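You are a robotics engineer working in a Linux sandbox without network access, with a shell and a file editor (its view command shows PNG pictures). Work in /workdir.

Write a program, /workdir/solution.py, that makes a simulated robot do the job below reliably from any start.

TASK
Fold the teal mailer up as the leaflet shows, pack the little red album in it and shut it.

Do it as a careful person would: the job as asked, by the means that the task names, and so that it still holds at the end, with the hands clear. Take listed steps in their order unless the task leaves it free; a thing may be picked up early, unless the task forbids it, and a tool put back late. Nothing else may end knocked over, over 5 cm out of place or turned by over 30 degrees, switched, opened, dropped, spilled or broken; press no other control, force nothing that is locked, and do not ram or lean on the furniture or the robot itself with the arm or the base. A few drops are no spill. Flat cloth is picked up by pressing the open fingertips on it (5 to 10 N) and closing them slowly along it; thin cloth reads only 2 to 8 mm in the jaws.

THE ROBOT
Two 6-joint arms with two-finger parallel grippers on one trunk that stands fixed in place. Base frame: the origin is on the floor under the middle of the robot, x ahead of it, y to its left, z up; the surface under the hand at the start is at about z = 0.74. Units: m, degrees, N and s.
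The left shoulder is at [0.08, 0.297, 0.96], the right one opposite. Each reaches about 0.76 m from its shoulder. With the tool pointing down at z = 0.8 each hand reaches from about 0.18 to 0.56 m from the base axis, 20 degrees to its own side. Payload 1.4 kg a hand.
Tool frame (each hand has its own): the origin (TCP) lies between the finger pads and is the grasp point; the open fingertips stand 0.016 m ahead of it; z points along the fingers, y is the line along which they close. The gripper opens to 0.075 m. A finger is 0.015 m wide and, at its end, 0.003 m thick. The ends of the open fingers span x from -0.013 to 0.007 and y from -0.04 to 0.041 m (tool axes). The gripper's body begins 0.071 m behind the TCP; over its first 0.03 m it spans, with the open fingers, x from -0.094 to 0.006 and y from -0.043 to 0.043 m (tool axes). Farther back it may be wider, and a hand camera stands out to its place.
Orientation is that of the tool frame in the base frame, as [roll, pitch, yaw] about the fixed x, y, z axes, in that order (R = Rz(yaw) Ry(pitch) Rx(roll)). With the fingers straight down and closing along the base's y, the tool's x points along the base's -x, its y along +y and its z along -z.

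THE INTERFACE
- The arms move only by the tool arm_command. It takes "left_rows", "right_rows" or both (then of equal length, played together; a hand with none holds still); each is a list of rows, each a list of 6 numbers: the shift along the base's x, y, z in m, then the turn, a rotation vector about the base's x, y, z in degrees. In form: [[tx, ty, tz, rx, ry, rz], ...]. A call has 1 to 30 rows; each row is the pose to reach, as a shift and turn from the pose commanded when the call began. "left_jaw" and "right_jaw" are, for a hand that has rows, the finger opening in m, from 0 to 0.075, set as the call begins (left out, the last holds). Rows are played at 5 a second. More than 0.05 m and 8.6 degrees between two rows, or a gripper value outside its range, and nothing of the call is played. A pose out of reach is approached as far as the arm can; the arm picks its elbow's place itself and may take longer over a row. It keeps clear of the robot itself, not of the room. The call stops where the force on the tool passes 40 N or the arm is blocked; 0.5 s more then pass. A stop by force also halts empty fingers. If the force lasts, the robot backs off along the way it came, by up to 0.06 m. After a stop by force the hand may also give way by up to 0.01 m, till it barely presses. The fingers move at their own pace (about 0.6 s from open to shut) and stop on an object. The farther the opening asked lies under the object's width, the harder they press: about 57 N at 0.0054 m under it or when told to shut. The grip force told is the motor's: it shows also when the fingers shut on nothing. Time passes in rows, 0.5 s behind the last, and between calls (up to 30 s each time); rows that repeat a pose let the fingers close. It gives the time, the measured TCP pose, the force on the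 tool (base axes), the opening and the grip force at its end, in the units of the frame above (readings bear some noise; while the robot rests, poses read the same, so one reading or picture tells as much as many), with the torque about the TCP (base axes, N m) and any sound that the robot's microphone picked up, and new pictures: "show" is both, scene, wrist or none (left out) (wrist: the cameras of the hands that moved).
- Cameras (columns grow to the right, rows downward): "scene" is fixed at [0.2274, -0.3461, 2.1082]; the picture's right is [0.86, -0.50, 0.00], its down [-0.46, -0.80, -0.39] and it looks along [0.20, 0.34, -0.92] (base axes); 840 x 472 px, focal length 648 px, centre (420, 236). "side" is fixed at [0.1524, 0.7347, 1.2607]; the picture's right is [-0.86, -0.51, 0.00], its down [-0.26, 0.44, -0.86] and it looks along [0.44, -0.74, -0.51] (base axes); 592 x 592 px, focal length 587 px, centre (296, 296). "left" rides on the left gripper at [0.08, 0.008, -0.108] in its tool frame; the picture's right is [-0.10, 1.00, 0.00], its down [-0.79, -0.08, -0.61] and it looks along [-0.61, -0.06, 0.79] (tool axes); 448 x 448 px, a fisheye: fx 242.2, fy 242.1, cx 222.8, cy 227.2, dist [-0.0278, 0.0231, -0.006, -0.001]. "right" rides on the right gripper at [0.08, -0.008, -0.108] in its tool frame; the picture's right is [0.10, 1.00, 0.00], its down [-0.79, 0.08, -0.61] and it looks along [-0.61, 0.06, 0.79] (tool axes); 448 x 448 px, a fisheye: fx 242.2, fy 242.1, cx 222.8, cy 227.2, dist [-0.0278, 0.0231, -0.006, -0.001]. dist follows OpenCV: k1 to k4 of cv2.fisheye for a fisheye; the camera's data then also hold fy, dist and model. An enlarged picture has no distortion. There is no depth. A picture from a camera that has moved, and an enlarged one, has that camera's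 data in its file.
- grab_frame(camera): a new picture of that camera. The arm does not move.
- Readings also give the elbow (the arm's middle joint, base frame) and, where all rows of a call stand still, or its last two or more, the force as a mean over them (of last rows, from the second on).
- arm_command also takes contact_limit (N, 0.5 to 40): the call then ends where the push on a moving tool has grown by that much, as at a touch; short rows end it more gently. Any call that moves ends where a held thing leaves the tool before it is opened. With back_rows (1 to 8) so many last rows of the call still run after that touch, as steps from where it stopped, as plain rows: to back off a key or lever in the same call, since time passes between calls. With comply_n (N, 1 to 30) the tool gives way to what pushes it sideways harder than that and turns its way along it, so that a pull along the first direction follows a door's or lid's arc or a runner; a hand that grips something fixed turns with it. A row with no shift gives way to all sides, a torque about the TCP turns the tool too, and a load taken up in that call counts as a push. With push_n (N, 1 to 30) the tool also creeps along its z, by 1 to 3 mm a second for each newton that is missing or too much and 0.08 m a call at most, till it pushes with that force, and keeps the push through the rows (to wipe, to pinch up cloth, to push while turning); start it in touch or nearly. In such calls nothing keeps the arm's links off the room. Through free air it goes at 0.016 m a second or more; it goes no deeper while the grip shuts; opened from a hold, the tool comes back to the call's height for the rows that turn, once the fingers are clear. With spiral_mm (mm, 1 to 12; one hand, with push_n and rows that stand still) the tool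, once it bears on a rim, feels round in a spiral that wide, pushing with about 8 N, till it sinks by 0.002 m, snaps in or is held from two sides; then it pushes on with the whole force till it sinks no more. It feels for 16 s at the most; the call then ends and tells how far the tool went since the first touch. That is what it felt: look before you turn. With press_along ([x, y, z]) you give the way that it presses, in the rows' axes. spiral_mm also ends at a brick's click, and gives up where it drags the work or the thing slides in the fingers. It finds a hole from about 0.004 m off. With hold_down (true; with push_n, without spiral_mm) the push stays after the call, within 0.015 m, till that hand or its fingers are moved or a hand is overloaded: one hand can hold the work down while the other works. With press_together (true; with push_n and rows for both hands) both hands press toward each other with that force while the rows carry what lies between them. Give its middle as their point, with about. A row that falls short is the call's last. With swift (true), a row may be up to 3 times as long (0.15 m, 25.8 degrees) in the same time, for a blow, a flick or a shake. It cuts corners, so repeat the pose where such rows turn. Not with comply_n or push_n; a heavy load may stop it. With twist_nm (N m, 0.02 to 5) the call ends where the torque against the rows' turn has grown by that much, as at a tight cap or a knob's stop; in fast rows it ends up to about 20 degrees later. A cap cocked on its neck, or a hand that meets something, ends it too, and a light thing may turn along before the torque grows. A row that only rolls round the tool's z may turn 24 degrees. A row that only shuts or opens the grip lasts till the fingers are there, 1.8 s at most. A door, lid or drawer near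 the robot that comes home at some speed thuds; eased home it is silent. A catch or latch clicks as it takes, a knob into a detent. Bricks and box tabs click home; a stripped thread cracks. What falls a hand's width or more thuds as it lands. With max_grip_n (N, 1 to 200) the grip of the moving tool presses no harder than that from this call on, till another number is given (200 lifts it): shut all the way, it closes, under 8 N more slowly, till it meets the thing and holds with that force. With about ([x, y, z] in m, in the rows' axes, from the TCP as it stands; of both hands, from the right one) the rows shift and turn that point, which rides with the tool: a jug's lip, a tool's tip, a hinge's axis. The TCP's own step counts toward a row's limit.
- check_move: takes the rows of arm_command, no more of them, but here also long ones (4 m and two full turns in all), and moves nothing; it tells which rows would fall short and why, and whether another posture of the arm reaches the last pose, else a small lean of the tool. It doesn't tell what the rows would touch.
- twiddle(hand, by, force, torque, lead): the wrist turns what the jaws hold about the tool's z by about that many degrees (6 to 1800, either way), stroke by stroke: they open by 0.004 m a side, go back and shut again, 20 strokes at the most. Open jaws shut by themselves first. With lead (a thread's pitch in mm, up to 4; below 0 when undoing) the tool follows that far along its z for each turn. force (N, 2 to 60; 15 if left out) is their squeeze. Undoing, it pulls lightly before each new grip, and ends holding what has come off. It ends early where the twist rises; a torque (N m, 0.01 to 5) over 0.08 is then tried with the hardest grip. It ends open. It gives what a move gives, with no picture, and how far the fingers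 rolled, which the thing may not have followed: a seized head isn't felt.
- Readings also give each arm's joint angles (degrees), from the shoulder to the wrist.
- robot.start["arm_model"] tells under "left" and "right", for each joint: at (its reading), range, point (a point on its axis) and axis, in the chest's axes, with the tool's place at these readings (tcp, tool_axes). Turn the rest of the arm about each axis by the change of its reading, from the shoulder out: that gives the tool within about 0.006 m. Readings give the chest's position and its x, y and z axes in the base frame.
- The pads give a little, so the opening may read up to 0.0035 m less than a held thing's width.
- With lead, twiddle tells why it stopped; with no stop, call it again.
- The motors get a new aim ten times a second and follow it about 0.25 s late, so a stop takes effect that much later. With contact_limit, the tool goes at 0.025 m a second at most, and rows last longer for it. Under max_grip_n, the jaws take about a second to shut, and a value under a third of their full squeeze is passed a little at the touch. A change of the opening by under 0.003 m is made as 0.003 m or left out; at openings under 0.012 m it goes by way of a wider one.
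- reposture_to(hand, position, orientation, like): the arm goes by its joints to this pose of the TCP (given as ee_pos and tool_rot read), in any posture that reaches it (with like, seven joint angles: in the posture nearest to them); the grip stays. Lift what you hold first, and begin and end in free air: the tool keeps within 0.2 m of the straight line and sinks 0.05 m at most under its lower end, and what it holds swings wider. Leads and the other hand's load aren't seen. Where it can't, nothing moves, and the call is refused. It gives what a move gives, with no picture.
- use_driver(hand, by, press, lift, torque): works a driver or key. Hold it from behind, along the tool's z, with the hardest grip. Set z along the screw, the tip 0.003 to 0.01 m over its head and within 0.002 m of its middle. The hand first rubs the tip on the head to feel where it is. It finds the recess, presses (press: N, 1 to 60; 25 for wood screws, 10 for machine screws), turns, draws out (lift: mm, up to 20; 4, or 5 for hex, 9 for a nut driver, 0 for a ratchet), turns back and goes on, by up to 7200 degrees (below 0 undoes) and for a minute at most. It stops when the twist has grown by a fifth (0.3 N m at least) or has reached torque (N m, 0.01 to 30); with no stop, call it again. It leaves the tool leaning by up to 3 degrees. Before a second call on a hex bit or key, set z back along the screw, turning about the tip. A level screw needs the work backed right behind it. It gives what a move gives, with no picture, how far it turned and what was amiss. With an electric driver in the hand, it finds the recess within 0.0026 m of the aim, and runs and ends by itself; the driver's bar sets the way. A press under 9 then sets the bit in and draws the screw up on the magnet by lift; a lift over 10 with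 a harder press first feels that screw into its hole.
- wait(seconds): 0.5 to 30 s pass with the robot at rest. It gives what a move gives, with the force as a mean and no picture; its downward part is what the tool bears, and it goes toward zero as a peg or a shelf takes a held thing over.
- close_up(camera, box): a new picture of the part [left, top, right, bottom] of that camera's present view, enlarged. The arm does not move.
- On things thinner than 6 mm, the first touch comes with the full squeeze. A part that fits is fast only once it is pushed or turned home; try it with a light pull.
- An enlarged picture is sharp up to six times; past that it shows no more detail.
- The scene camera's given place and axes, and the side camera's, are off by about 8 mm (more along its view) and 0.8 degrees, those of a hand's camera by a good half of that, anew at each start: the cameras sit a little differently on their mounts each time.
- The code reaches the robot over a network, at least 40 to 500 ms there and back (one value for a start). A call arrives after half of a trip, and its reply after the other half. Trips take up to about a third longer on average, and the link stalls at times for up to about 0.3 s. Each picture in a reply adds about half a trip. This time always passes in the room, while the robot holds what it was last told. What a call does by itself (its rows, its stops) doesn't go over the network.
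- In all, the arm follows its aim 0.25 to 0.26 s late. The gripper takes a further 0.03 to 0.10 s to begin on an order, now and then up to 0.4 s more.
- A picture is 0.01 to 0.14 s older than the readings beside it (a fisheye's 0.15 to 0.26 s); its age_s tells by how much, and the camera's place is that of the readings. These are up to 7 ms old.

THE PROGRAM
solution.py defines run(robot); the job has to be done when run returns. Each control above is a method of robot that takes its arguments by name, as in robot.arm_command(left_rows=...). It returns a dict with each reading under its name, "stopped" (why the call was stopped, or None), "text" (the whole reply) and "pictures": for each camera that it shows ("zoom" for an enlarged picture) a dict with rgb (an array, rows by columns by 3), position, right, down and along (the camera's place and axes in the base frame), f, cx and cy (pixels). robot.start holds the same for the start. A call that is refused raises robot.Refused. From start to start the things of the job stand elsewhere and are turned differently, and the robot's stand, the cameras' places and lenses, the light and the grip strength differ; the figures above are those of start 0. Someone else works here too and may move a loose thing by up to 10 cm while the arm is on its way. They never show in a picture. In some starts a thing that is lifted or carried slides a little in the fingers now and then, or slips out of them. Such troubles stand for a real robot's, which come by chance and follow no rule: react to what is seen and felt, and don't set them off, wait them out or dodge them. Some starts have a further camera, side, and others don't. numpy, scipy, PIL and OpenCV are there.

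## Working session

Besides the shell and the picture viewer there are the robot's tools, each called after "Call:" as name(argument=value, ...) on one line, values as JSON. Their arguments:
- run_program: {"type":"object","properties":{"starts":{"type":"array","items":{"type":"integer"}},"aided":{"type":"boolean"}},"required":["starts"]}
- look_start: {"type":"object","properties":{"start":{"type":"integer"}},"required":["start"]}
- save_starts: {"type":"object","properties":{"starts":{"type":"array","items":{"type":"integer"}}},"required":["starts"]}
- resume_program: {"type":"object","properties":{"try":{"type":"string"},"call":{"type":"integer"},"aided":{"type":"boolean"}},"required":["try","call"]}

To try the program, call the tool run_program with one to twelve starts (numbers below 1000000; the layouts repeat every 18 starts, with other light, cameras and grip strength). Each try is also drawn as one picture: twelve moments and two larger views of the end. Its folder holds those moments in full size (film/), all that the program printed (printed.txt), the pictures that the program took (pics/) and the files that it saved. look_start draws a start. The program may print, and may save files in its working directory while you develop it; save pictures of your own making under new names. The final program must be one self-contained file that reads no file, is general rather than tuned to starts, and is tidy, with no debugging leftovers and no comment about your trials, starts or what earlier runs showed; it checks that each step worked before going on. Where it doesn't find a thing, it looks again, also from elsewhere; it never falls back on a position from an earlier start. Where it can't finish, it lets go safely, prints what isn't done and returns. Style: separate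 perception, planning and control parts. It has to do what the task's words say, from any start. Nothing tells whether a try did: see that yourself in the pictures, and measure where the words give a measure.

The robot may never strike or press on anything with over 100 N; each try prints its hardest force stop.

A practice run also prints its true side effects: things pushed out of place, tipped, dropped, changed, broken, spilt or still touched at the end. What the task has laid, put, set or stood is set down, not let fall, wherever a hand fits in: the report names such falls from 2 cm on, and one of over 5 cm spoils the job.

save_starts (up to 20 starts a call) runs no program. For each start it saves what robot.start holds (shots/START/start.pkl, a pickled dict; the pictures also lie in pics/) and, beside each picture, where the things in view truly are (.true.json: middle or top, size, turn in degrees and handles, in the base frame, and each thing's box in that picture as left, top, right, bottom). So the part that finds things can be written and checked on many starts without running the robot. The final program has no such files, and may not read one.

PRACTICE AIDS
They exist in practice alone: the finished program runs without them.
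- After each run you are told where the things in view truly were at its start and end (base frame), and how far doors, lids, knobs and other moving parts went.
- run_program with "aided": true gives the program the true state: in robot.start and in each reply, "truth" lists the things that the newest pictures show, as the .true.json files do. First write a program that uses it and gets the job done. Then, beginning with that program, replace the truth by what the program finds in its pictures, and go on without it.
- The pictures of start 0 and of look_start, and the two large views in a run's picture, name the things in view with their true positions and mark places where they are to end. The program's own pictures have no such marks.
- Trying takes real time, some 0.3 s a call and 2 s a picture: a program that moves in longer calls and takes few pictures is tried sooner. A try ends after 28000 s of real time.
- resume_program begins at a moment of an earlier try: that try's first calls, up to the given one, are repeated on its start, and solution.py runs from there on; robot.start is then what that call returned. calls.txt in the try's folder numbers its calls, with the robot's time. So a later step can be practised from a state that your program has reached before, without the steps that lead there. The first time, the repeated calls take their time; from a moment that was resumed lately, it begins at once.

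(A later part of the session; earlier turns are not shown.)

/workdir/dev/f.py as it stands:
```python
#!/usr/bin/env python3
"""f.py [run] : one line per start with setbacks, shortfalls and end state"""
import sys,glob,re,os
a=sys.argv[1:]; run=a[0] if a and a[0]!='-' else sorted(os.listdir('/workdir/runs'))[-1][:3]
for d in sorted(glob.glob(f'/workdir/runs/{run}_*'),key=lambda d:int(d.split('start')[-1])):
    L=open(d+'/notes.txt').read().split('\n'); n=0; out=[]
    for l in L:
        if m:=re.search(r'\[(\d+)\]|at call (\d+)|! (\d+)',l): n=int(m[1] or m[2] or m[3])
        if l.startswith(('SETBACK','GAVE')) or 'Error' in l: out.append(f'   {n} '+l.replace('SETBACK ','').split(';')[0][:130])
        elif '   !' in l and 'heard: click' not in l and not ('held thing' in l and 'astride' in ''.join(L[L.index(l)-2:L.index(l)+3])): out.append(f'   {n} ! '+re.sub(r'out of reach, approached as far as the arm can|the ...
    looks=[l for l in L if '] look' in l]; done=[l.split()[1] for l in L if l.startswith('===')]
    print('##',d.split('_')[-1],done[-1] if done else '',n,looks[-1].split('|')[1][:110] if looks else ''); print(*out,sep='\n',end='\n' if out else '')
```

Call:
run_program(starts=[321,322,323,324,325,326,327,328,329], aided=true)

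```text
start 321: the program ran to its end; ended at 1027 s after 681 calls; force stops 0; side effects: none; picture: runs/145_start321/film.png
truly, at the start (base frame, m): teal mailer middle [0.268, 0.124, 0.741], turned -29.0 degrees; little red album middle [0.551, -0.06, 0.751], turned 160.0 degrees; teal mailer inside top [0.27, 0.128, 0.743], turned -29.0 degrees; teal mailer back wall middle [0.309, 0.2, 0.741], turned to -0.0 degrees (shut 90.0, open 0.0); teal mailer left back ear middle [0.207, 0.254, 0.741], turned to 0.0 degrees (shut 90.0, open 0.0); teal mailer lid middle [0.349, 0.273, 0.741], turned to -0.0 degrees (shut 90.0, open 0.0); teal mailer left outer wall middle [0.163, 0.182, 0.741], turned to -0.0 degrees (shut 90.0, open 0.0); teal mailer left lid wing middle [0.261, 0.323, 0.741], turned to 0.0 degrees (shut 90.0, open 0.0); teal mailer left wall top middle [0.137, 0.196, 0.741], turned to 0.0 degrees (shut 90.0, open 0.0); teal mailer right back ear middle [0.41, 0.143, 0.741], turned to 0.0 degrees (shut 90.0, open 0.0); teal mailer front wall middle [0.227, 0.05, 0.741], turned to 0.0 degrees (shut 90.0, open 0.0); teal mailer right outer wall middle [0.373, 0.067, 0.741], turned to -0.0 degrees (shut 90.0, open 0.0); teal mailer right lid wing middle [0.439, 0.226, 0.741], turned to 0.0 degrees (shut 90.0, open 0.0); teal mailer right wall top middle [0.4, 0.053, 0.741], turned to 0.0 degrees (shut 90.0, open 0.0); teal mailer tuck flap middle [0.388, 0.343, 0.741], turned to -0.0 degrees (shut 90.0, open 0.0); teal mailer right front ear middle [0.329, -0.005, 0.741], turned to -0.0 degrees (shut 90.0, open 0.0)
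truly, at the end (base frame, m): teal mailer middle [0.423, 0.018, 0.741], turned -48.0 degrees; little red album middle [0.427, 0.011, 0.754], turned -138.0 degrees; teal mailer inside top [0.426, 0.02, 0.743], turned -48.0 degrees; teal mailer left wall top middle [0.362, 0.084, 0.795], turned to 87.4 degrees (shut 90.0, open 0.0); teal mailer left back ear middle [0.386, 0.106, 0.766], turned to 89.5 degrees (shut 90.0, open 0.0); teal mailer left outer wall middle [0.36, 0.087, 0.768], turned to 89.5 degrees (shut 90.0, open 0.0); teal mailer left inner wall middle [0.365, 0.081, 0.769], turned to 91.9 degrees (shut 90.0, open 0.0); teal mailer left lid wing middle [0.367, 0.078, 0.773], turned to 88.8 degrees (shut 90.0, open 0.0); mailer leaflet middle [0.61, 0.527, 0.873], turned -46.0 degrees; teal mailer right front ear middle [0.459, -0.071, 0.767], turned to 89.5 degrees (shut 90.0, open 0.0); teal mailer front wall middle [0.379, -0.022, 0.768], turned to 89.6 degrees (shut 90.0, open 0.0); teal mailer back wall middle [0.466, 0.057, 0.768], turned to 90.9 degrees (shut 90.0, open 0.0); teal mailer tuck flap middle [0.381, -0.02, 0.767], turned to 88.0 degrees (shut 90.0, open 0.0); teal mailer lid middle [0.423, 0.018, 0.792], turned to 91.4 degrees (shut 90.0, open 0.0); teal mailer right wall top middle [0.483, -0.049, 0.794], turned to 92.4 degrees (shut 90.0, open 0.0); teal mailer right outer wall middle [0.486, -0.052, 0.768], turned to 89.5 degrees (shut 90.0, open 0.0)
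truly, parts that move: teal mailer back wall turns from 90 (shut) to 0 (open) degrees: -0 at the start, -0 to 92.3 on the way, 90.9 at the end; teal mailer left back ear turns from 90 (shut) to 0 (open) degrees: 0 at the start, -9.5 to 154.8 on the way, 89.5 at the end; teal mailer lid turns from 90 (shut) to 0 (open) degrees: -0 at the start, -0.5 to 91.4 on the way, 91.4 at the end; teal mailer left outer wall turns from 90 (shut) to 0 (open) degrees: -0 at the start, -0 to 90.5 on the way, 89.5 at the end; teal mailer left lid wing turns from 90 (shut) to 0 (open) degrees: 0 at the start, -3.2 to 96.1 on the way, 88.8 at the end; teal mailer left wall top turns from 90 (shut) to 0 (open) degrees: 0 at the start, 0 to 93.5 on the way, 87.4 at the end; teal mailer right back ear turns from 90 (shut) to 0 (open) degrees: 0 at the start, -1.1 to 131.7 on the way, 89.5 at the end; teal mailer front wall turns from 90 (shut) to 0 (open) degrees: 0 at the start, 0 to 140.4 on the way, 89.6 at the end

start 322: the program ran to its end; ended at 1024 s after 666 calls; force stops 0; side effects: none; picture: runs/145_start322/film.png
truly, at the start (base frame, m): teal mailer middle [0.414, 0.163, 0.741], turned -96.0 degrees; little red album middle [0.651, -0.02, 0.751], turned 111.0 degrees; teal mailer inside top [0.418, 0.163, 0.743], turned -96.0 degrees; teal mailer left front ear middle [0.343, 0.288, 0.741], turned to -0.0 degrees (shut 90.0, open 0.0); teal mailer front wall middle [0.329, 0.173, 0.741], turned to 0.0 degrees (shut 90.0, open 0.0); teal mailer left outer wall middle [0.427, 0.283, 0.741], turned to -0.0 degrees (shut 90.0, open 0.0); teal mailer left wall top middle [0.431, 0.312, 0.741], turned to 0.0 degrees (shut 90.0, open 0.0);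 teal mailer left inner wall middle [0.434, 0.342, 0.741], turned to 0.0 degrees (shut 90.0, open 0.0); teal mailer right front ear middle [0.317, 0.058, 0.741], turned to -0.0 degrees (shut 90.0, open 0.0); teal mailer left back ear middle [0.511, 0.269, 0.741], turned to 0.0 degrees (shut 90.0, open 0.0); teal mailer back wall middle [0.499, 0.154, 0.741], turned to -0.0 degrees (shut 90.0, open 0.0); teal mailer right outer wall middle [0.401, 0.044, 0.741], turned to -0.0 degrees (shut 90.0, open 0.0); teal mailer right wall top middle [0.397, 0.015, 0.741], turned to 0.0 degrees (shut 90.0, open 0.0); teal mailer right back ear middle [0.485, 0.039, 0.741], turned to 0.0 degrees (shut 90.0, open 0.0); teal mailer right inner wall middle [0.394, -0.015, 0.741], turned to 0.0 degrees (shut 90.0, open 0.0); teal mailer left lid wing middle [0.595, 0.245, 0.741], turned to 0.0 degrees (shut 90.0, open 0.0)
truly, at the end (base frame, m): teal mailer middle [0.425, 0.02, 0.741], turned -51.0 degrees; little red album middle [0.432, 0.019, 0.754], turned -141.0 degrees; teal mailer inside top [0.429, 0.023, 0.743], turned -51.0 degrees; teal mailer left wall top middle [0.368, 0.09, 0.795], turned to 90.0 degrees (shut 90.0, open 0.0); teal mailer left back ear middle [0.394, 0.111, 0.766], turned to 89.5 degrees (shut 90.0, open 0.0); teal mailer left outer wall middle [0.366, 0.093, 0.768], turned to 89.5 degrees (shut 90.0, open 0.0); teal mailer left inner wall middle [0.371, 0.087, 0.768], turned to 89.2 degrees (shut 90.0, open 0.0); teal mailer left lid wing middle [0.373, 0.084, 0.773], turned to 88.8 degrees (shut 90.0, open 0.0); teal mailer left front ear middle [0.343, 0.069, 0.767], turned to 89.5 degrees (shut 90.0, open 0.0); teal mailer right front ear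 middle [0.457, -0.071, 0.767], turned to 89.5 degrees (shut 90.0, open 0.0); teal mailer back wall middle [0.471, 0.057, 0.768], turned to 90.8 degrees (shut 90.0, open 0.0); teal mailer lid middle [0.426, 0.021, 0.792], turned to 91.5 degrees (shut 90.0, open 0.0); teal mailer front wall middle [0.38, -0.017, 0.768], turned to 89.7 degrees (shut 90.0, open 0.0); teal mailer tuck flap middle [0.382, -0.015, 0.767], turned to 88.0 degrees (shut 90.0, open 0.0); teal mailer right wall top middle [0.482, -0.05, 0.794], turned to 93.2 degrees (shut 90.0, open 0.0); teal mailer right outer wall middle [0.485, -0.052, 0.768], turned to 89.5 degrees (shut 90.0, open 0.0)
truly, parts that move: teal mailer left front ear turns from 90 (shut) to 0 (open) degrees: -0 at the start, -10.4 to 138.9 on the way, 89.5 at the end; teal mailer front wall turns from 90 (shut) to 0 (open) degrees: 0 at the start, 0 to 139.6 on the way, 89.7 at the end; teal mailer left outer wall turns from 90 (shut) to 0 (open) degrees: -0 at the start, -0 to 90.5 on the way, 89.5 at the end; teal mailer left wall top turns from 90 (shut) to 0 (open) degrees: 0 at the start, 0 to 92.3 on the way, 90 at the end; teal mailer left inner wall turns from 90 (shut) to 0 (open) degrees: 0 at the start, -1 to 110.9 on the way, 89.2 at the end; teal mailer right front ear turns from 90 (shut) to 0 (open) degrees: -0 at the start, -10.4 to 135.5 on the way, 89.5 at the end; teal mailer left back ear turns from 90 (shut) to 0 (open) degrees: 0 at the start, -9.4 to 152.9 on the way, 89.5 at the end; teal mailer back wall turns from 90 (shut) to 0 (open) degrees: -0 at the start, -0 to 92.3 on the way, 90.8 at the end

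start 323: the program ran to its end; ended at 271 s after 163 calls; force stops 0; side effects: none; picture: runs/145_start323/film.png
truly, at the start (base frame, m): teal mailer middle [0.338, 0.124, 0.741], turned -61.0 degrees; little red album middle [0.368, -0.132, 0.751], turned 30.0 degrees; teal mailer inside top [0.342, 0.126, 0.743], turned -61.0 degrees; teal mailer left outer wall middle [0.281, 0.23, 0.741], turned to -0.0 degrees (shut 90.0, open 0.0); teal mailer left back ear middle [0.357, 0.266, 0.741], turned to 0.0 degrees (shut 90.0, open 0.0); teal mailer left wall top middle [0.266, 0.256, 0.741], turned to 0.0 degrees (shut 90.0, open 0.0); teal mailer left inner wall middle [0.252, 0.282, 0.741], turned to 0.0 degrees (shut 90.0, open 0.0); teal mailer back wall middle [0.413, 0.166, 0.741], turned to -0.0 degrees (shut 90.0, open 0.0); teal mailer left front ear middle [0.209, 0.186, 0.741], turned to -0.0 degrees (shut 90.0, open 0.0); teal mailer left lid wing middle [0.44, 0.295, 0.741], turned to 0.0 degrees (shut 90.0, open 0.0); teal mailer front wall middle [0.264, 0.083, 0.741], turned to 0.0 degrees (shut 90.0, open 0.0); teal mailer lid middle [0.487, 0.206, 0.741], turned to -0.0 degrees (shut 90.0, open 0.0); teal mailer right back ear middle [0.468, 0.063, 0.741], turned to 0.0 degrees (shut 90.0, open 0.0); teal mailer right outer wall middle [0.396, 0.019, 0.741], turned to -0.0 degrees (shut 90.0, open 0.0); teal mailer tuck flap middle [0.557, 0.244, 0.741], turned to -0.0 degrees (shut 90.0, open 0.0); teal mailer right lid wing middle [0.537, 0.118, 0.741], turned to 0.0 degrees (shut 90.0, open 0.0)
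truly, at the end (base frame, m): teal mailer middle [0.338, 0.124, 0.741], turned -61.0 degrees; little red album middle [0.272, -0.112, 0.751], turned 32.0 degrees; teal mailer inside top [0.342, 0.126, 0.743], turned -61.0 degrees; teal mailer left inner wall middle [0.252, 0.282, 0.741], turned to 0.0 degrees (shut 90.0, open 0.0); teal mailer left wall top middle [0.266, 0.256, 0.741], turned to 0.0 degrees (shut 90.0, open 0.0); teal mailer left back ear middle [0.357, 0.266, 0.741], turned to 0.0 degrees (shut 90.0, open 0.0); teal mailer left outer wall middle [0.281, 0.23, 0.741], turned to -0.0 degrees (shut 90.0, open 0.0); teal mailer left lid wing middle [0.44, 0.295, 0.741], turned to 0.0 degrees (shut 90.0, open 0.0); teal mailer left front ear middle [0.209, 0.186, 0.741], turned to -0.0 degrees (shut 90.0, open 0.0); teal mailer back wall middle [0.413, 0.166, 0.741], turned to -0.0 degrees (shut 90.0, open 0.0); teal mailer lid middle [0.487, 0.206, 0.741], turned to -0.0 degrees (shut 90.0, open 0.0); teal mailer front wall middle [0.264, 0.083, 0.741], turned to 0.0 degrees (shut 90.0, open 0.0); teal mailer tuck flap middle [0.557, 0.244, 0.741], turned to -0.0 degrees (shut 90.0, open 0.0); teal mailer right front ear middle [0.32, -0.018, 0.741], turned to -0.0 degrees (shut 90.0, open 0.0); teal mailer right lid wing middle [0.537, 0.118, 0.741], turned to 0.0 degrees (shut 90.0, open 0.0); teal mailer right back ear middle [0.468, 0.063, 0.741], turned to 0.0 degrees (shut 90.0, open 0.0)
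truly, parts that move: teal mailer left outer wall turns from 90 (shut) to 0 (open) degrees: -0 at the start, -0 to -0 on the way, -0 at the end; teal mailer left back ear turns from 90 (shut) to 0 (open) degrees: 0 at the start, 0 to 0 on the way, 0 at the end; teal mailer left wall top turns from 90 (shut) to 0 (open) degrees: 0 at the start, 0 to 0 on the way, 0 at the end; teal mailer left inner wall turns from 90 (shut) to 0 (open) degrees: 0 at the start, 0 to 0 on the way, 0 at the end; teal mailer back wall turns from 90 (shut) to 0 (open) degrees: -0 at the start, -0 to -0 on the way, -0 at the end; teal mailer left front ear turns from 90 (shut) to 0 (open) degrees: -0 at the start, -0 to -0 on the way, -0 at the end; teal mailer left lid wing turns from 90 (shut) to 0 (open) degrees: 0 at the start, 0 to 0 on the way, 0 at the end; teal mailer front wall turns from 90 (shut) to 0 (open) degrees: 0 at the start, 0 to 0 on the way, 0 at the end

start 324: the program ran to its end; ended at 978 s after 668 calls; force stops 0; side effects: none; picture: runs/145_start324/film.png
truly, at the start (base frame, m): teal mailer middle [0.379, 0.133, 0.741], turned -105.0 degrees; little red album middle [0.526, -0.137, 0.751], turned -45.0 degrees; teal mailer inside top [0.383, 0.132, 0.743], turned -105.0 degrees; teal mailer left front ear middle [0.328, 0.267, 0.741], turned to -0.0 degrees (shut 90.0, open 0.0); teal mailer front wall middle [0.297, 0.156, 0.741], turned to 0.0 degrees (shut 90.0, open 0.0); teal mailer left outer wall middle [0.41, 0.249, 0.741], turned to -0.0 degrees (shut 90.0, open 0.0); teal mailer left wall top middle [0.418, 0.278, 0.741], turned to 0.0 degrees (shut 90.0, open 0.0); teal mailer left inner wall middle [0.426,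 0.306, 0.741], turned to 0.0 degrees (shut 90.0, open 0.0); teal mailer left back ear middle [0.491, 0.223, 0.741], turned to 0.0 degrees (shut 90.0, open 0.0); teal mailer back wall middle [0.462, 0.111, 0.741], turned to -0.0 degrees (shut 90.0, open 0.0); teal mailer right front ear middle [0.267, 0.044, 0.741], turned to -0.0 degrees (shut 90.0, open 0.0); teal mailer right outer wall middle [0.347, 0.018, 0.741], turned to -0.0 degrees (shut 90.0, open 0.0); teal mailer right wall top middle [0.339, -0.011, 0.741], turned to 0.0 degrees (shut 90.0, open 0.0); teal mailer left lid wing middle [0.571, 0.186, 0.741], turned to 0.0 degrees (shut 90.0, open 0.0); teal mailer right back ear middle [0.43, 0.0, 0.741], turned to 0.0 degrees (shut 90.0, open 0.0); teal mailer lid middle [0.542, 0.089, 0.741], turned to -0.0 degrees (shut 90.0, open 0.0)
truly, at the end (base frame, m): teal mailer middle [0.427, 0.029, 0.741], turned -48.0 degrees; little red album middle [0.434, 0.024, 0.754], turned 42.0 degrees; teal mailer inside top [0.43, 0.031, 0.743], turned -48.0 degrees; teal mailer left wall top middle [0.366, 0.096, 0.795], turned to 88.8 degrees (shut 90.0, open 0.0); teal mailer left back ear middle [0.391, 0.117, 0.766], turned to 89.5 degrees (shut 90.0, open 0.0); teal mailer left outer wall middle [0.364, 0.098, 0.768], turned to 89.5 degrees (shut 90.0, open 0.0); teal mailer left inner wall middle [0.369, 0.093, 0.769], turned to 90.4 degrees (shut 90.0, open 0.0); teal mailer left lid wing middle [0.372, 0.09, 0.773], turned to 88.8 degrees (shut 90.0, open 0.0); teal mailer left front ear middle [0.342, 0.073, 0.767], turned to 89.5 degrees (shut 90.0, open 0.0); teal mailer right front ear middle [0.462, -0.061, 0.767], turned to 89.5 degrees (shut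 90.0, open 0.0); teal mailer back wall middle [0.47, 0.068, 0.768], turned to 90.9 degrees (shut 90.0, open 0.0); teal mailer lid middle [0.427, 0.029, 0.792], turned to 91.4 degrees (shut 90.0, open 0.0); teal mailer front wall middle [0.383, -0.011, 0.768], turned to 89.6 degrees (shut 90.0, open 0.0); teal mailer tuck flap middle [0.385, -0.009, 0.767], turned to 88.1 degrees (shut 90.0, open 0.0); teal mailer right wall top middle [0.487, -0.039, 0.794], turned to 93.3 degrees (shut 90.0, open 0.0); teal mailer right outer wall middle [0.489, -0.041, 0.768], turned to 89.5 degrees (shut 90.0, open 0.0)
truly, parts that move: teal mailer left front ear turns from 90 (shut) to 0 (open) degrees: -0 at the start, -11.7 to 147.8 on the way, 89.5 at the end; teal mailer front wall turns from 90 (shut) to 0 (open) degrees: 0 at the start, 0 to 140.2 on the way, 89.6 at the end; teal mailer left outer wall turns from 90 (shut) to 0 (open) degrees: -0 at the start, -0 to 90.5 on the way, 89.5 at the end; teal mailer left wall top turns from 90 (shut) to 0 (open) degrees: 0 at the start, 0 to 97.5 on the way, 88.8 at the end; teal mailer left inner wall turns from 90 (shut) to 0 (open) degrees: 0 at the start, -1.5 to 111.6 on the way, 90.4 at the end; teal mailer left back ear turns from 90 (shut) to 0 (open) degrees: 0 at the start, -10.2 to 156.9 on the way, 89.5 at the end; teal mailer back wall turns from 90 (shut) to 0 (open) degrees: -0 at the start, -0 to 92.3 on the way, 90.9 at the end; teal mailer right front ear turns from 90 (shut) to 0 (open) degrees: -0 at the start, -11.7 to 140.3 on the way, 89.5 at the end

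start 325: the program ran to its end; ended at 1088 s after 653 calls; force stops 0; side effects: none; picture: runs/145_start325/film.png
truly, at the start (base frame, m): teal mailer middle [0.286, 0.099, 0.741], turned -66.0 degrees; little red album middle [0.543, -0.035, 0.751], turned -164.0 degrees; teal mailer inside top [0.29, 0.101, 0.743], turned -66.0 degrees; teal mailer left back ear middle [0.317, 0.239, 0.741], turned to 0.0 degrees (shut 90.0, open 0.0); teal mailer left lid wing middle [0.402, 0.26, 0.741], turned to 0.0 degrees (shut 90.0, open 0.0); teal mailer back wall middle [0.365, 0.133, 0.741], turned to -0.0 degrees (shut 90.0, open 0.0); teal mailer left outer wall middle [0.238, 0.209, 0.741], turned to -0.0 degrees (shut 90.0, open 0.0); teal mailer left wall top middle [0.226, 0.236, 0.741], turned to 0.0 degrees (shut 90.0, open 0.0); teal mailer lid middle [0.441, 0.167, 0.741], turned to -0.0 degrees (shut 90.0, open 0.0); teal mailer left inner wall middle [0.214, 0.263, 0.741], turned to 0.0 degrees (shut 90.0, open 0.0); teal mailer left front ear middle [0.163, 0.171, 0.741], turned to -0.0 degrees (shut 90.0, open 0.0); teal mailer tuck flap middle [0.515, 0.199, 0.741], turned to -0.0 degrees (shut 90.0, open 0.0); teal mailer front wall middle [0.208, 0.065, 0.741], turned to 0.0 degrees (shut 90.0, open 0.0); teal mailer right back ear middle [0.41, 0.027, 0.741], turned to 0.0 degrees (shut 90.0, open 0.0); teal mailer right lid wing middle [0.484, 0.075, 0.741], turned to 0.0 degrees (shut 90.0, open 0.0); teal mailer right outer wall middle [0.335, -0.011, 0.741], turned to -0.0 degrees (shut 90.0, open 0.0)
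truly, at the end (base frame, m): teal mailer middle [0.424, 0.015, 0.741], turned -48.0 degrees; little red album middle [0.431, 0.007, 0.754], turned -138.0 degrees; teal mailer inside top [0.427, 0.017, 0.743], turned -48.0 degrees; teal mailer left wall top middle [0.364, 0.082, 0.794], turned to 91.6 degrees (shut 90.0, open 0.0); teal mailer left back ear middle [0.389, 0.104, 0.766], turned to 89.5 degrees (shut 90.0, open 0.0); teal mailer left outer wall middle [0.362, 0.084, 0.768], turned to 89.5 degrees (shut 90.0, open 0.0); teal mailer left inner wall middle [0.367, 0.079, 0.768], turned to 87.6 degrees (shut 90.0, open 0.0); teal mailer left lid wing middle [0.369, 0.076, 0.773], turned to 88.8 degrees (shut 90.0, open 0.0); mailer leaflet middle [0.634, 0.506, 0.873], turned -46.0 degrees; teal mailer right front ear middle [0.459, -0.075, 0.767], turned to 89.5 degrees (shut 90.0, open 0.0); teal mailer front wall middle [0.38, -0.025, 0.768], turned to 89.5 degrees (shut 90.0, open 0.0); teal mailer tuck flap middle [0.382, -0.023, 0.767], turned to 88.1 degrees (shut 90.0, open 0.0); teal mailer back wall middle [0.468, 0.054, 0.768], turned to 91.0 degrees (shut 90.0, open 0.0); teal mailer lid middle [0.425, 0.015, 0.792], turned to 91.4 degrees (shut 90.0, open 0.0); teal mailer right wall top middle [0.484, -0.053, 0.794], turned to 92.5 degrees (shut 90.0, open 0.0); teal mailer right outer wall middle [0.487, -0.055, 0.768], turned to 89.5 degrees (shut 90.0, open 0.0)
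truly, parts that move: teal mailer left back ear turns from 90 (shut) to 0 (open) degrees: 0 at the start, -9.1 to 151.2 on the way, 89.5 at the end; teal mailer left lid wing turns from 90 (shut) to 0 (open) degrees: 0 at the start, -6.1 to 94.8 on the way, 88.8 at the end; teal mailer back wall turns from 90 (shut) to 0 (open) degrees: -0 at the start, -0 to 140.4 on the way, 91 at the end; teal mailer left outer wall turns from 90 (shut) to 0 (open) degrees: -0 at the start, -0 to 90.5 on the way, 89.5 at the end; teal mailer left wall top turns from 90 (shut) to 0 (open) degrees: 0 at the start, 0 to 95.1 on the way, 91.6 at the end; teal mailer lid turns from 90 (shut) to 0 (open) degrees: -0 at the start, -0.4 to 91.4 on the way, 91.4 at the end; teal mailer left inner wall turns from 90 (shut) to 0 (open) degrees: 0 at the start, -1.4 to 112 on the way, 87.6 at the end; teal mailer left front ear turns from 90 (shut) to 0 (open) degrees: -0 at the start, -1.6 to 140.8 on the way, 89.5 at the end

start 326: the program ran to its end; ended at 924 s after 672 calls; force stops 0; side effects: none; picture: runs/145_start326/film.png
truly, at the start (base frame, m): teal mailer middle [0.348, 0.107, 0.741], turned -29.0 degrees; little red album middle [0.642, -0.091, 0.751], turned -81.0 degrees; teal mailer inside top [0.35, 0.111, 0.743], turned -29.0 degrees; teal mailer back wall middle [0.389, 0.182, 0.741], turned to -0.0 degrees (shut 90.0, open 0.0); teal mailer left back ear middle [0.286, 0.236, 0.741], turned to 0.0 degrees (shut 90.0, open 0.0); teal mailer left outer wall middle [0.243, 0.164, 0.741], turned to -0.0 degrees (shut 90.0, open 0.0); teal mailer lid middle [0.429, 0.256, 0.741], turned to -0.0 degrees (shut 90.0, open 0.0); teal mailer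 right front ear middle [0.41, -0.022, 0.741], turned to -0.0 degrees (shut 90.0, open 0.0); teal mailer left lid wing middle [0.341, 0.306, 0.741], turned to 0.0 degrees (shut 90.0, open 0.0); teal mailer left wall top middle [0.216, 0.179, 0.741], turned to 0.0 degrees (shut 90.0, open 0.0); teal mailer front wall middle [0.307, 0.032, 0.741], turned to 0.0 degrees (shut 90.0, open 0.0); teal mailer right back ear middle [0.49, 0.126, 0.741], turned to 0.0 degrees (shut 90.0, open 0.0); teal mailer right outer wall middle [0.453, 0.05, 0.741], turned to -0.0 degrees (shut 90.0, open 0.0); teal mailer left inner wall middle [0.191, 0.193, 0.741], turned to 0.0 degrees (shut 90.0, open 0.0); teal mailer left front ear middle [0.206, 0.088, 0.741], turned to -0.0 degrees (shut 90.0, open 0.0); teal mailer right lid wing middle [0.519, 0.209, 0.741], turned to 0.0 degrees (shut 90.0, open 0.0)
truly, at the end (base frame, m): teal mailer middle [0.422, 0.02, 0.741], turned -50.0 degrees; little red album middle [0.428, 0.018, 0.754], turned 40.0 degrees; teal mailer inside top [0.425, 0.022, 0.743], turned -50.0 degrees; teal mailer left wall top middle [0.364, 0.089, 0.794], turned to 92.2 degrees (shut 90.0, open 0.0); teal mailer left back ear middle [0.389, 0.11, 0.766], turned to 89.5 degrees (shut 90.0, open 0.0); teal mailer left outer wall middle [0.362, 0.091, 0.768], turned to 89.5 degrees (shut 90.0, open 0.0); teal mailer left inner wall middle [0.367, 0.086, 0.768], turned to 87.0 degrees (shut 90.0, open 0.0); teal mailer left lid wing middle [0.369, 0.083, 0.773], turned to 88.8 degrees (shut 90.0, open 0.0); teal mailer left front ear middle [0.339, 0.067, 0.767], turned to 89.5 degrees (shut 90.0, open 0.0); teal mailer right front ear middle [0.455, -0.071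, 0.767], turned to 89.5 degrees (shut 90.0, open 0.0); teal mailer front wall middle [0.377, -0.019, 0.768], turned to 89.5 degrees (shut 90.0, open 0.0); teal mailer tuck flap middle [0.379, -0.017, 0.767], turned to 88.1 degrees (shut 90.0, open 0.0); teal mailer back wall middle [0.467, 0.057, 0.768], turned to 91.0 degrees (shut 90.0, open 0.0); teal mailer right wall top middle [0.481, -0.049, 0.794], turned to 93.4 degrees (shut 90.0, open 0.0); teal mailer lid middle [0.423, 0.02, 0.792], turned to 91.3 degrees (shut 90.0, open 0.0); teal mailer right outer wall middle [0.483, -0.052, 0.768], turned to 89.5 degrees (shut 90.0, open 0.0)
truly, parts that move: teal mailer back wall turns from 90 (shut) to 0 (open) degrees: -0 at the start, -0 to 141.5 on the way, 91 at the end; teal mailer left back ear turns from 90 (shut) to 0 (open) degrees: 0 at the start, -11.5 to 155.5 on the way, 89.5 at the end; teal mailer left outer wall turns from 90 (shut) to 0 (open) degrees: -0 at the start, -0 to 90.5 on the way, 89.5 at the end; teal mailer lid turns from 90 (shut) to 0 (open) degrees: -0 at the start, -0.1 to 91.4 on the way, 91.3 at the end; teal mailer right front ear turns from 90 (shut) to 0 (open) degrees: -0 at the start, -8.4 to 131.4 on the way, 89.5 at the end; teal mailer left lid wing turns from 90 (shut) to 0 (open) degrees: 0 at the start, -2.1 to 94.3 on the way, 88.8 at the end; teal mailer left wall top turns from 90 (shut) to 0 (open) degrees: 0 at the start, 0 to 96.7 on the way, 92.2 at the end; teal mailer front wall turns from 90 (shut) to 0 (open) degrees: 0 at the start, 0 to 138.6 on the way, 89.5 at the end

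start 327: the program ran to its end; ended at 1192 s after 689 calls; force stops 0; side effects: none; picture: runs/145_start327/film.png
truly, at the start (base frame, m): teal mailer middle [0.402, 0.168, 0.741], turned -118.0 degrees; little red album middle [0.428, -0.157, 0.751], turned 89.0 degrees; teal mailer inside top [0.405, 0.166, 0.743], turned -118.0 degrees; teal mailer right inner wall middle [0.316, 0.01, 0.741], turned to 0.0 degrees (shut 90.0, open 0.0); teal mailer right wall top middle [0.33, 0.036, 0.741], turned to 0.0 degrees (shut 90.0, open 0.0); teal mailer right outer wall middle [0.344, 0.062, 0.741], turned to -0.0 degrees (shut 90.0, open 0.0); teal mailer right front ear middle [0.272, 0.106, 0.741], turned to -0.0 degrees (shut 90.0, open 0.0); teal mailer right back ear middle [0.421, 0.026, 0.741], turned to 0.0 degrees (shut 90.0, open 0.0); teal mailer front wall middle [0.327, 0.208, 0.741], turned to 0.0 degrees (shut 90.0, open 0.0); teal mailer left front ear middle [0.383, 0.31, 0.741], turned to -0.0 degrees (shut 90.0, open 0.0); teal mailer left outer wall middle [0.459, 0.273, 0.741], turned to -0.0 degrees (shut 90.0, open 0.0); teal mailer right lid wing middle [0.504, -0.003, 0.741], turned to 0.0 degrees (shut 90.0, open 0.0); teal mailer left wall top middle [0.473, 0.299, 0.741], turned to 0.0 degrees (shut 90.0, open 0.0); teal mailer back wall middle [0.477, 0.127, 0.741], turned to -0.0 degrees (shut 90.0, open 0.0); teal mailer left inner wall middle [0.487, 0.325, 0.741], turned to 0.0 degrees (shut 90.0, open 0.0); teal mailer left back ear middle [0.531, 0.229, 0.741], turned to 0.0 degrees (shut 90.0, open 0.0)
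truly, at the end (base frame, m): teal mailer middle [0.422, 0.021, 0.741], turned -48.0 degrees; little red album middle [0.426, 0.018, 0.754], turned -138.0 degrees; teal mailer inside top [0.425, 0.023, 0.743], turned -48.0 degrees; teal mailer left wall top middle [0.362, 0.088, 0.794], turned to 92.2 degrees (shut 90.0, open 0.0); teal mailer left back ear middle [0.386, 0.11, 0.766], turned to 89.5 degrees (shut 90.0, open 0.0); teal mailer left outer wall middle [0.36, 0.091, 0.768], turned to 89.5 degrees (shut 90.0, open 0.0); teal mailer left inner wall middle [0.364, 0.085, 0.768], turned to 87.0 degrees (shut 90.0, open 0.0); teal mailer left lid wing middle [0.367, 0.082, 0.773], turned to 88.8 degrees (shut 90.0, open 0.0); teal mailer left front ear middle [0.337, 0.066, 0.767], turned to 89.5 degrees (shut 90.0, open 0.0); teal mailer right front ear middle [0.457, -0.069, 0.767], turned to 89.5 degrees (shut 90.0, open 0.0); teal mailer front wall middle [0.378, -0.019, 0.768], turned to 89.6 degrees (shut 90.0, open 0.0); teal mailer tuck flap middle [0.38, -0.017, 0.767], turned to 88.1 degrees (shut 90.0, open 0.0); teal mailer right wall top middle [0.482, -0.046, 0.794], turned to 93.0 degrees (shut 90.0, open 0.0); teal mailer back wall middle [0.466, 0.06, 0.768], turned to 90.9 degrees (shut 90.0, open 0.0); teal mailer right outer wall middle [0.484, -0.049, 0.768], turned to 89.5 degrees (shut 90.0, open 0.0); teal mailer right lid wing middle [0.477, -0.041, 0.773], turned to 88.8 degrees (shut 90.0, open 0.0)
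truly, parts that move: teal mailer right inner wall turns from 90 (shut) to 0 (open) degrees: 0 at the start, 0 to 106.1 on the way, 86.2 at the end; teal mailer right wall top turns from 90 (shut) to 0 (open) degrees: 0 at the start, 0 to 99.6 on the way, 93 at the end; teal mailer right outer wall turns from 90 (shut) to 0 (open) degrees: -0 at the start, -1 to 90.5 on the way, 89.5 at the end; teal mailer right front ear turns from 90 (shut) to 0 (open) degrees: -0 at the start, -11.2 to 135.8 on the way, 89.5 at the end; teal mailer right back ear turns from 90 (shut) to 0 (open) degrees: 0 at the start, -1.1 to 140 on the way, 89.5 at the end; teal mailer front wall turns from 90 (shut) to 0 (open) degrees: 0 at the start, 0 to 140 on the way, 89.6 at the end; teal mailer left front ear turns from 90 (shut) to 0 (open) degrees: -0 at the start, -11.2 to 148 on the way, 89.5 at the end; teal mailer left outer wall turns from 90 (shut) to 0 (open) degrees: -0 at the start, -0.1 to 90.5 on the way, 89.5 at the end

start 328: the program ran to its end; ended at 1020 s after 739 calls; force stops 0; side effects: none; picture: runs/145_start328/film.png
truly, at the start (base frame, m): teal mailer middle [0.316, 0.151, 0.741], turned -67.0 degrees; little red album middle [0.632, -0.11, 0.751], turned 34.0 degrees; teal mailer inside top [0.319, 0.152, 0.743], turned -67.0 degrees; teal mailer left outer wall middle [0.27, 0.261, 0.741], turned to -0.0 degrees (shut 90.0, open 0.0); teal mailer left wall top middle [0.258, 0.289, 0.741], turned to 0.0 degrees (shut 90.0, open 0.0); teal mailer left back ear middle [0.349, 0.29, 0.741], turned to 0.0 degrees (shut 90.0, open 0.0); teal mailer left inner wall middle [0.247, 0.316, 0.741], turned to 0.0 degrees (shut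 90.0, open 0.0); teal mailer left front ear middle [0.193, 0.225, 0.741], turned to -0.0 degrees (shut 90.0, open 0.0); teal mailer back wall middle [0.395, 0.183, 0.741], turned to -0.0 degrees (shut 90.0, open 0.0); teal mailer left lid wing middle [0.435, 0.31, 0.741], turned to 0.0 degrees (shut 90.0, open 0.0); teal mailer front wall middle [0.237, 0.118, 0.741], turned to 0.0 degrees (shut 90.0, open 0.0); teal mailer lid middle [0.472, 0.216, 0.741], turned to -0.0 degrees (shut 90.0, open 0.0); teal mailer right outer wall middle [0.362, 0.04, 0.741], turned to -0.0 degrees (shut 90.0, open 0.0); teal mailer right back ear middle [0.438, 0.076, 0.741], turned to 0.0 degrees (shut 90.0, open 0.0); teal mailer tuck flap middle [0.546, 0.246, 0.741], turned to -0.0 degrees (shut 90.0, open 0.0); teal mailer right front ear middle [0.282, 0.011, 0.741], turned to -0.0 degrees (shut 90.0, open 0.0)
truly, at the end (base frame, m): teal mailer middle [0.406, -0.023, 0.741], turned -47.0 degrees; little red album middle [0.422, -0.023, 0.754], turned 43.0 degrees; teal mailer inside top [0.409, -0.02, 0.743], turned -47.0 degrees; teal mailer right front ear middle [0.443, -0.112, 0.767], turned to 89.5 degrees (shut 90.0, open 0.0); teal mailer front wall middle [0.363, -0.063, 0.768], turned to 89.4 degrees (shut 90.0, open 0.0); teal mailer left back ear middle [0.369, 0.066, 0.766], turned to 89.5 degrees (shut 90.0, open 0.0); teal mailer tuck flap middle [0.365, -0.061, 0.767], turned to 88.3 degrees (shut 90.0, open 0.0); teal mailer left wall top middle [0.345, 0.044, 0.794], turned to 91.6 degrees (shut 90.0, open 0.0); teal mailer left outer wall middle [0.343, 0.046, 0.768], turned to 89.5 degrees (shut 90.0, open 0.0); teal mailer right wall top middle [0.468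, -0.089, 0.794], turned to 92.1 degrees (shut 90.0, open 0.0); teal mailer left inner wall middle [0.348, 0.041, 0.768], turned to 87.7 degrees (shut 90.0, open 0.0); teal mailer left lid wing middle [0.35, 0.038, 0.773], turned to 88.8 degrees (shut 90.0, open 0.0); teal mailer right outer wall middle [0.47, -0.092, 0.768], turned to 89.5 degrees (shut 90.0, open 0.0); teal mailer right lid wing middle [0.462, -0.083, 0.773], turned to 88.8 degrees (shut 90.0, open 0.0); teal mailer right inner wall middle [0.465, -0.086, 0.768], turned to 87.1 degrees (shut 90.0, open 0.0); teal mailer lid middle [0.407, -0.022, 0.792], turned to 91.2 degrees (shut 90.0, open 0.0)
truly, parts that move: teal mailer left outer wall turns from 90 (shut) to 0 (open) degrees: -0 at the start, -0.1 to 90.5 on the way, 89.5 at the end; teal mailer left wall top turns from 90 (shut) to 0 (open) degrees: 0 at the start, 0 to 95.4 on the way, 91.6 at the end; teal mailer left back ear turns from 90 (shut) to 0 (open) degrees: 0 at the start, -8.7 to 157.8 on the way, 89.5 at the end; teal mailer left inner wall turns from 90 (shut) to 0 (open) degrees: 0 at the start, -1 to 110.1 on the way, 87.7 at the end; teal mailer left front ear turns from 90 (shut) to 0 (open) degrees: -0 at the start, -13.1 to 142.7 on the way, 89.5 at the end; teal mailer back wall turns from 90 (shut) to 0 (open) degrees: -0 at the start, -0 to 140.1 on the way, 91.1 at the end; teal mailer left lid wing turns from 90 (shut) to 0 (open) degrees: 0 at the start, -3.5 to 94.9 on the way, 88.8 at the end; teal mailer front wall turns from 90 (shut) to 0 (open) degrees: 0 at the start, 0 to 140.9 on the way, 89.4 at the end

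start 329: the program ran to its end; ended at 1185 s after 651 calls; force stops 0; side effects: none; picture: runs/145_start329/film.png
truly, at the start (base frame, m): teal mailer middle [0.384, 0.166, 0.741], turned -28.0 degrees; little red album middle [0.686, -0.102, 0.751], turned -71.0 degrees; teal mailer inside top [0.386, 0.17, 0.743], turned -28.0 degrees; teal mailer left outer wall middle [0.279, 0.223, 0.741], turned to -0.0 degrees (shut 90.0, open 0.0); teal mailer left back ear middle [0.322, 0.295, 0.741], turned to 0.0 degrees (shut 90.0, open 0.0); teal mailer left wall top middle [0.252, 0.238, 0.741], turned to 0.0 degrees (shut 90.0, open 0.0); teal mailer back wall middle [0.425, 0.241, 0.741], turned to -0.0 degrees (shut 90.0, open 0.0); teal mailer left inner wall middle [0.227, 0.252, 0.741], turned to 0.0 degrees (shut 90.0, open 0.0); teal mailer left front ear middle [0.242, 0.147, 0.741], turned to -0.0 degrees (shut 90.0, open 0.0); teal mailer front wall middle [0.343, 0.091, 0.741], turned to 0.0 degrees (shut 90.0, open 0.0); teal mailer left lid wing middle [0.377, 0.365, 0.741], turned to 0.0 degrees (shut 90.0, open 0.0); teal mailer lid middle [0.465, 0.315, 0.741], turned to -0.0 degrees (shut 90.0, open 0.0); teal mailer right outer wall middle [0.49, 0.109, 0.741], turned to -0.0 degrees (shut 90.0, open 0.0); teal mailer right back ear middle [0.526, 0.185, 0.741], turned to 0.0 degrees (shut 90.0, open 0.0); teal mailer right front ear middle [0.446, 0.037, 0.741], turned to -0.0 degrees (shut 90.0, open 0.0); teal mailer right wall top middle [0.516, 0.095, 0.741], turned to 0.0 degrees (shut 90.0, open 0.0)
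truly, at the end (base frame, m): teal mailer middle [0.432, 0.025, 0.741], turned -49.0 degrees; little red album middle [0.441, 0.019, 0.754], turned 42.0 degrees; teal mailer inside top [0.435, 0.028, 0.743], turned -49.0 degrees; teal mailer left wall top middle [0.372, 0.093, 0.794], turned to 91.6 degrees (shut 90.0, open 0.0); teal mailer left back ear middle [0.396, 0.115, 0.766], turned to 89.5 degrees (shut 90.0, open 0.0); teal mailer left outer wall middle [0.37, 0.096, 0.768], turned to 89.5 degrees (shut 90.0, open 0.0); teal mailer left inner wall middle [0.374, 0.09, 0.768], turned to 87.6 degrees (shut 90.0, open 0.0); teal mailer left lid wing middle [0.377, 0.087, 0.773], turned to 88.8 degrees (shut 90.0, open 0.0); teal mailer left front ear middle [0.347, 0.071, 0.767], turned to 89.5 degrees (shut 90.0, open 0.0); teal mailer back wall middle [0.475, 0.064, 0.768], turned to 90.9 degrees (shut 90.0, open 0.0); teal mailer right front ear middle [0.466, -0.064, 0.767], turned to 89.5 degrees (shut 90.0, open 0.0); teal mailer lid middle [0.432, 0.026, 0.792], turned to 91.4 degrees (shut 90.0, open 0.0); teal mailer front wall middle [0.387, -0.014, 0.768], turned to 89.6 degrees (shut 90.0, open 0.0); teal mailer tuck flap middle [0.39, -0.012, 0.767], turned to 88.0 degrees (shut 90.0, open 0.0); teal mailer right wall top middle [0.491, -0.042, 0.794], turned to 92.6 degrees (shut 90.0, open 0.0)
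truly, parts that move: teal mailer left outer wall turns from 90 (shut) to 0 (open) degrees: -0 at the start, -0.1 to 90.5 on the way, 89.5 at the end; teal mailer left back ear turns from 90 (shut) to 0 (open) degrees: 0 at the start, -8.6 to 152 on the way, 89.5 at the end; teal mailer left wall top turns from 90 (shut) to 0 (open) degrees: 0 at the start, 0 to 94.6 on the way, 91.6 at the end; teal mailer back wall turns from 90 (shut) to 0 (open) degrees: -0 at the start, -0 to 92.3 on the way, 90.9 at the end; teal mailer left inner wall turns from 90 (shut) to 0 (open) degrees: 0 at the start, -1.4 to 113.4 on the way, 87.6 at the end; teal mailer left front ear turns from 90 (shut) to 0 (open) degrees: -0 at the start, -12.3 to 140.7 on the way, 89.5 at the end; teal mailer front wall turns from 90 (shut) to 0 (open) degrees: 0 at the start, 0 to 140.5 on the way, 89.6 at the end; teal mailer left lid wing turns from 90 (shut) to 0 (open) degrees: 0 at the start, -3.5 to 94.5 on the way, 88.8 at the end
```

```bash
cd /workdir; python dev/f.py 145 | cut -c1-220; echo; sed -E 's/ +/ /g; s/array//g' runs/145_start323/notes.txt | cut -c1-150 | tail -42
```

```text
## start321 press_lid 681  dxy=[-1  0] dyaw=-0 tilt=0 b=91 l=91(-3) lw=89 f=90 rw=89 t=88
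## start322 press_lid 666  dxy=[2 2] dyaw=0 tilt=0 f=90(+6) b=91 rt=93(-3) lw=89(-4) l=92(+11) t=88(+3)
## start323 recover 161  dxy=[0 0] dyaw=-0 tilt=0
   75 ! right hand : row 5 (row 5: would meet the robot's body
   75 lay_out the right hand fell short
   77 ! right hand : row 1 (row 1: would meet the robot's body
   96 ! right hand : row 5 (row 5: would meet the robot's body
   96 lay_out the right hand fell short
   98 ! right hand : row 1 (row 1: would meet the robot's body
   117 ! right hand : row 5 (row 5: would meet the robot's body
   117 lay_out the right hand fell short
   119 ! right hand : row 1 (row 1: would meet the robot's body
   138 ! right hand : row 5 (row 5: would meet the robot's body
   138 lay_out the right hand fell short
   140 ! right hand : row 1 (row 1: would meet the robot's body
   159 ! right hand : row 4 (row 4: would meet the robot's body
   159 lay_out the right hand fell short
   160 GAVE UP the right hand fell short at call 160
   161 ! right hand : row 1 (row 1: would meet the robot's body
## start324 press_lid 668  dxy=[0 1] dyaw=-0 tilt=0 f=90 b=91 rt=93(-3) lw=89(-3) l=91 t=88(+12)
   567 ! stopped in row 13 (right hand): was blocked (hand on something outside)
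## start325 press_lid 653  dxy=[0 2] dyaw=-0 tilt=0 lw=89 b=91 l=91 t=88(+12) f=90
## start326 press_lid 672  dxy=[ 0 -1] dyaw=-1 tilt=0 b=91 l=91(+6) lw=89(-3) f=90 li=87(+3) t=88 rt=93(-3)
## start327 press_lid 689  dxy=[2 1] dyaw=0 tilt=0 rt=93(-3) f=90(+7) rw=89 b=91 li=87(+3) lw=89 t=88(-11)
## start328 press_lid 739  dxy=[3 1] dyaw=-0 tilt=0 lw=89(-5) f=89 t=88 rw=89(-18)
   576 overfold_tuck the finger lost the tuck flap's edge
   624 overfold_tuck the finger lost the tuck flap's edge
## start329 press_lid 651  dxy=[3 4] dyaw=1 tilt=0 b=91(+3) f=90(-3) lw=89 l=91(-3) t=88(-3)
   547 ! stopped in row 13 (right hand): was blocked (hand on something outside)

 calib [13, 13] misfit 0.48 off [-0.2 0.7 -0.2]
=== calibrate done at call 62
 [66] look [338 125] -61 z-0 p0 r0 n541 b3 | dxy=[0 0] dyaw=-0 tilt=0
 [67] album (([ 273., -114., 751.]), 32) (([ 1.6, -2.5]), 0)
 [73] album (([ 269., -113., 751.]), 34) (([-3. , -1.3]), 2)
 ! 75 ["right hand out of reach, approached as far as the arm can: row 5 (row 5: the arm would meet the robot's body; short by 0.005 m and 0.0 degrees
SETBACK lay_out the right hand fell short
 ! 77 ["right hand out of reach, approached as far as the arm can: row 1 (row 1: the arm would meet the robot's body; short by 0.004 m and 1.0 degrees
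 [83] look [338 125] -61 z-0 p0 r0 n801 b3 | dxy=[0 0] dyaw=0 tilt=0
=== recover done at call 83
 [87] look [338 125] -61 z-0 p0 r0 n546 b3 | dxy=[0 0] dyaw=-0 tilt=0
 [88] album (([ 273., -113., 751.]), 32) (([ 1.5, -1.7]), 0)
 [94] album (([ 270., -112., 751.]), 34) (([-2.2, -0.7]), 2)
 ! 96 ["right hand out of reach, approached as far as the arm can: row 5 (row 5: the arm would meet the robot's body; short by 0.006 m and 0.0 degrees
SETBACK lay_out the right hand fell short
 ! 98 ["right hand out of reach, approached as far as the arm can: row 1 (row 1: the arm would meet the robot's body; short by 0.004 m and 1.0 degrees
 [104] look [338 125] -61 z-0 p0 r0 n801 b3 | dxy=[0 0] dyaw=0 tilt=0
=== recover done at call 104
 [108] look [338 125] -61 z-0 p0 r0 n546 b3 | dxy=[0 0] dyaw=-0 tilt=0
 [109] album (([ 272., -112., 751.]), 32) (([ 0.5, -1. ]), 0)
 [115] album (([ 270., -113., 751.]), 32) (([-1.8, -1.2]), 0)
 ! 117 ["right hand out of reach, approached as far as the arm can: row 5 (row 5: the arm would meet the robot's body; short by 0.006 m and 0.0 degree
SETBACK lay_out the right hand fell short
 ! 119 ["right hand out of reach, approached as far as the arm can: row 1 (row 1: the arm would meet the robot's body; short by 0.004 m and 1.0 degree
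 [125] look [338 125] -61 z-0 p0 r0 n801 b3 | dxy=[0 0] dyaw=0 tilt=0
=== recover done at call 125
 [129] look [338 125] -61 z-0 p0 r0 n545 b3 | dxy=[0 0] dyaw=-0 tilt=0
 [130] album (([ 273., -112., 751.]), 32) (([ 1., -1.]), 0)
 [136] album (([ 270., -112., 751.]), 32) (([-1.6, -0.8]), 0)
 ! 138 ["right hand out of reach, approached as far as the arm can: row 5 (row 5: the arm would meet the robot's body; short by 0.005 m and 0.0 degree
SETBACK lay_out the right hand fell short
 ! 140 ["right hand out of reach, approached as far as the arm can: row 1 (row 1: the arm would meet the robot's body; short by 0.004 m and 1.0 degree
 [146] look [338 125] -61 z-0 p0 r0 n802 b3 | dxy=[0 0] dyaw=0 tilt=0
=== recover done at call 146
 [150] look [338 125] -61 z-0 p0 r0 n545 b3 | dxy=[0 0] dyaw=-0 tilt=0
 [151] album (([ 273., -112., 751.]), 32) (([ 1.3, -1.1]), 0)
 [157] album (([ 269., -112., 751.]), 34) (([-2.4, -0.8]), 2)
 ! 159 ["right hand out of reach, approached as far as the arm can: row 4 (row 4: the arm would meet the robot's body; short by 0.005 m and 0.0 degree
SETBACK lay_out the right hand fell short
GAVE UP the right hand fell short at call 160
 ! 161 ["right hand out of reach, approached as far as the arm can: row 1 (row 1: the arm would meet the robot's body; short by 0.004 m and 1.0 degree
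```

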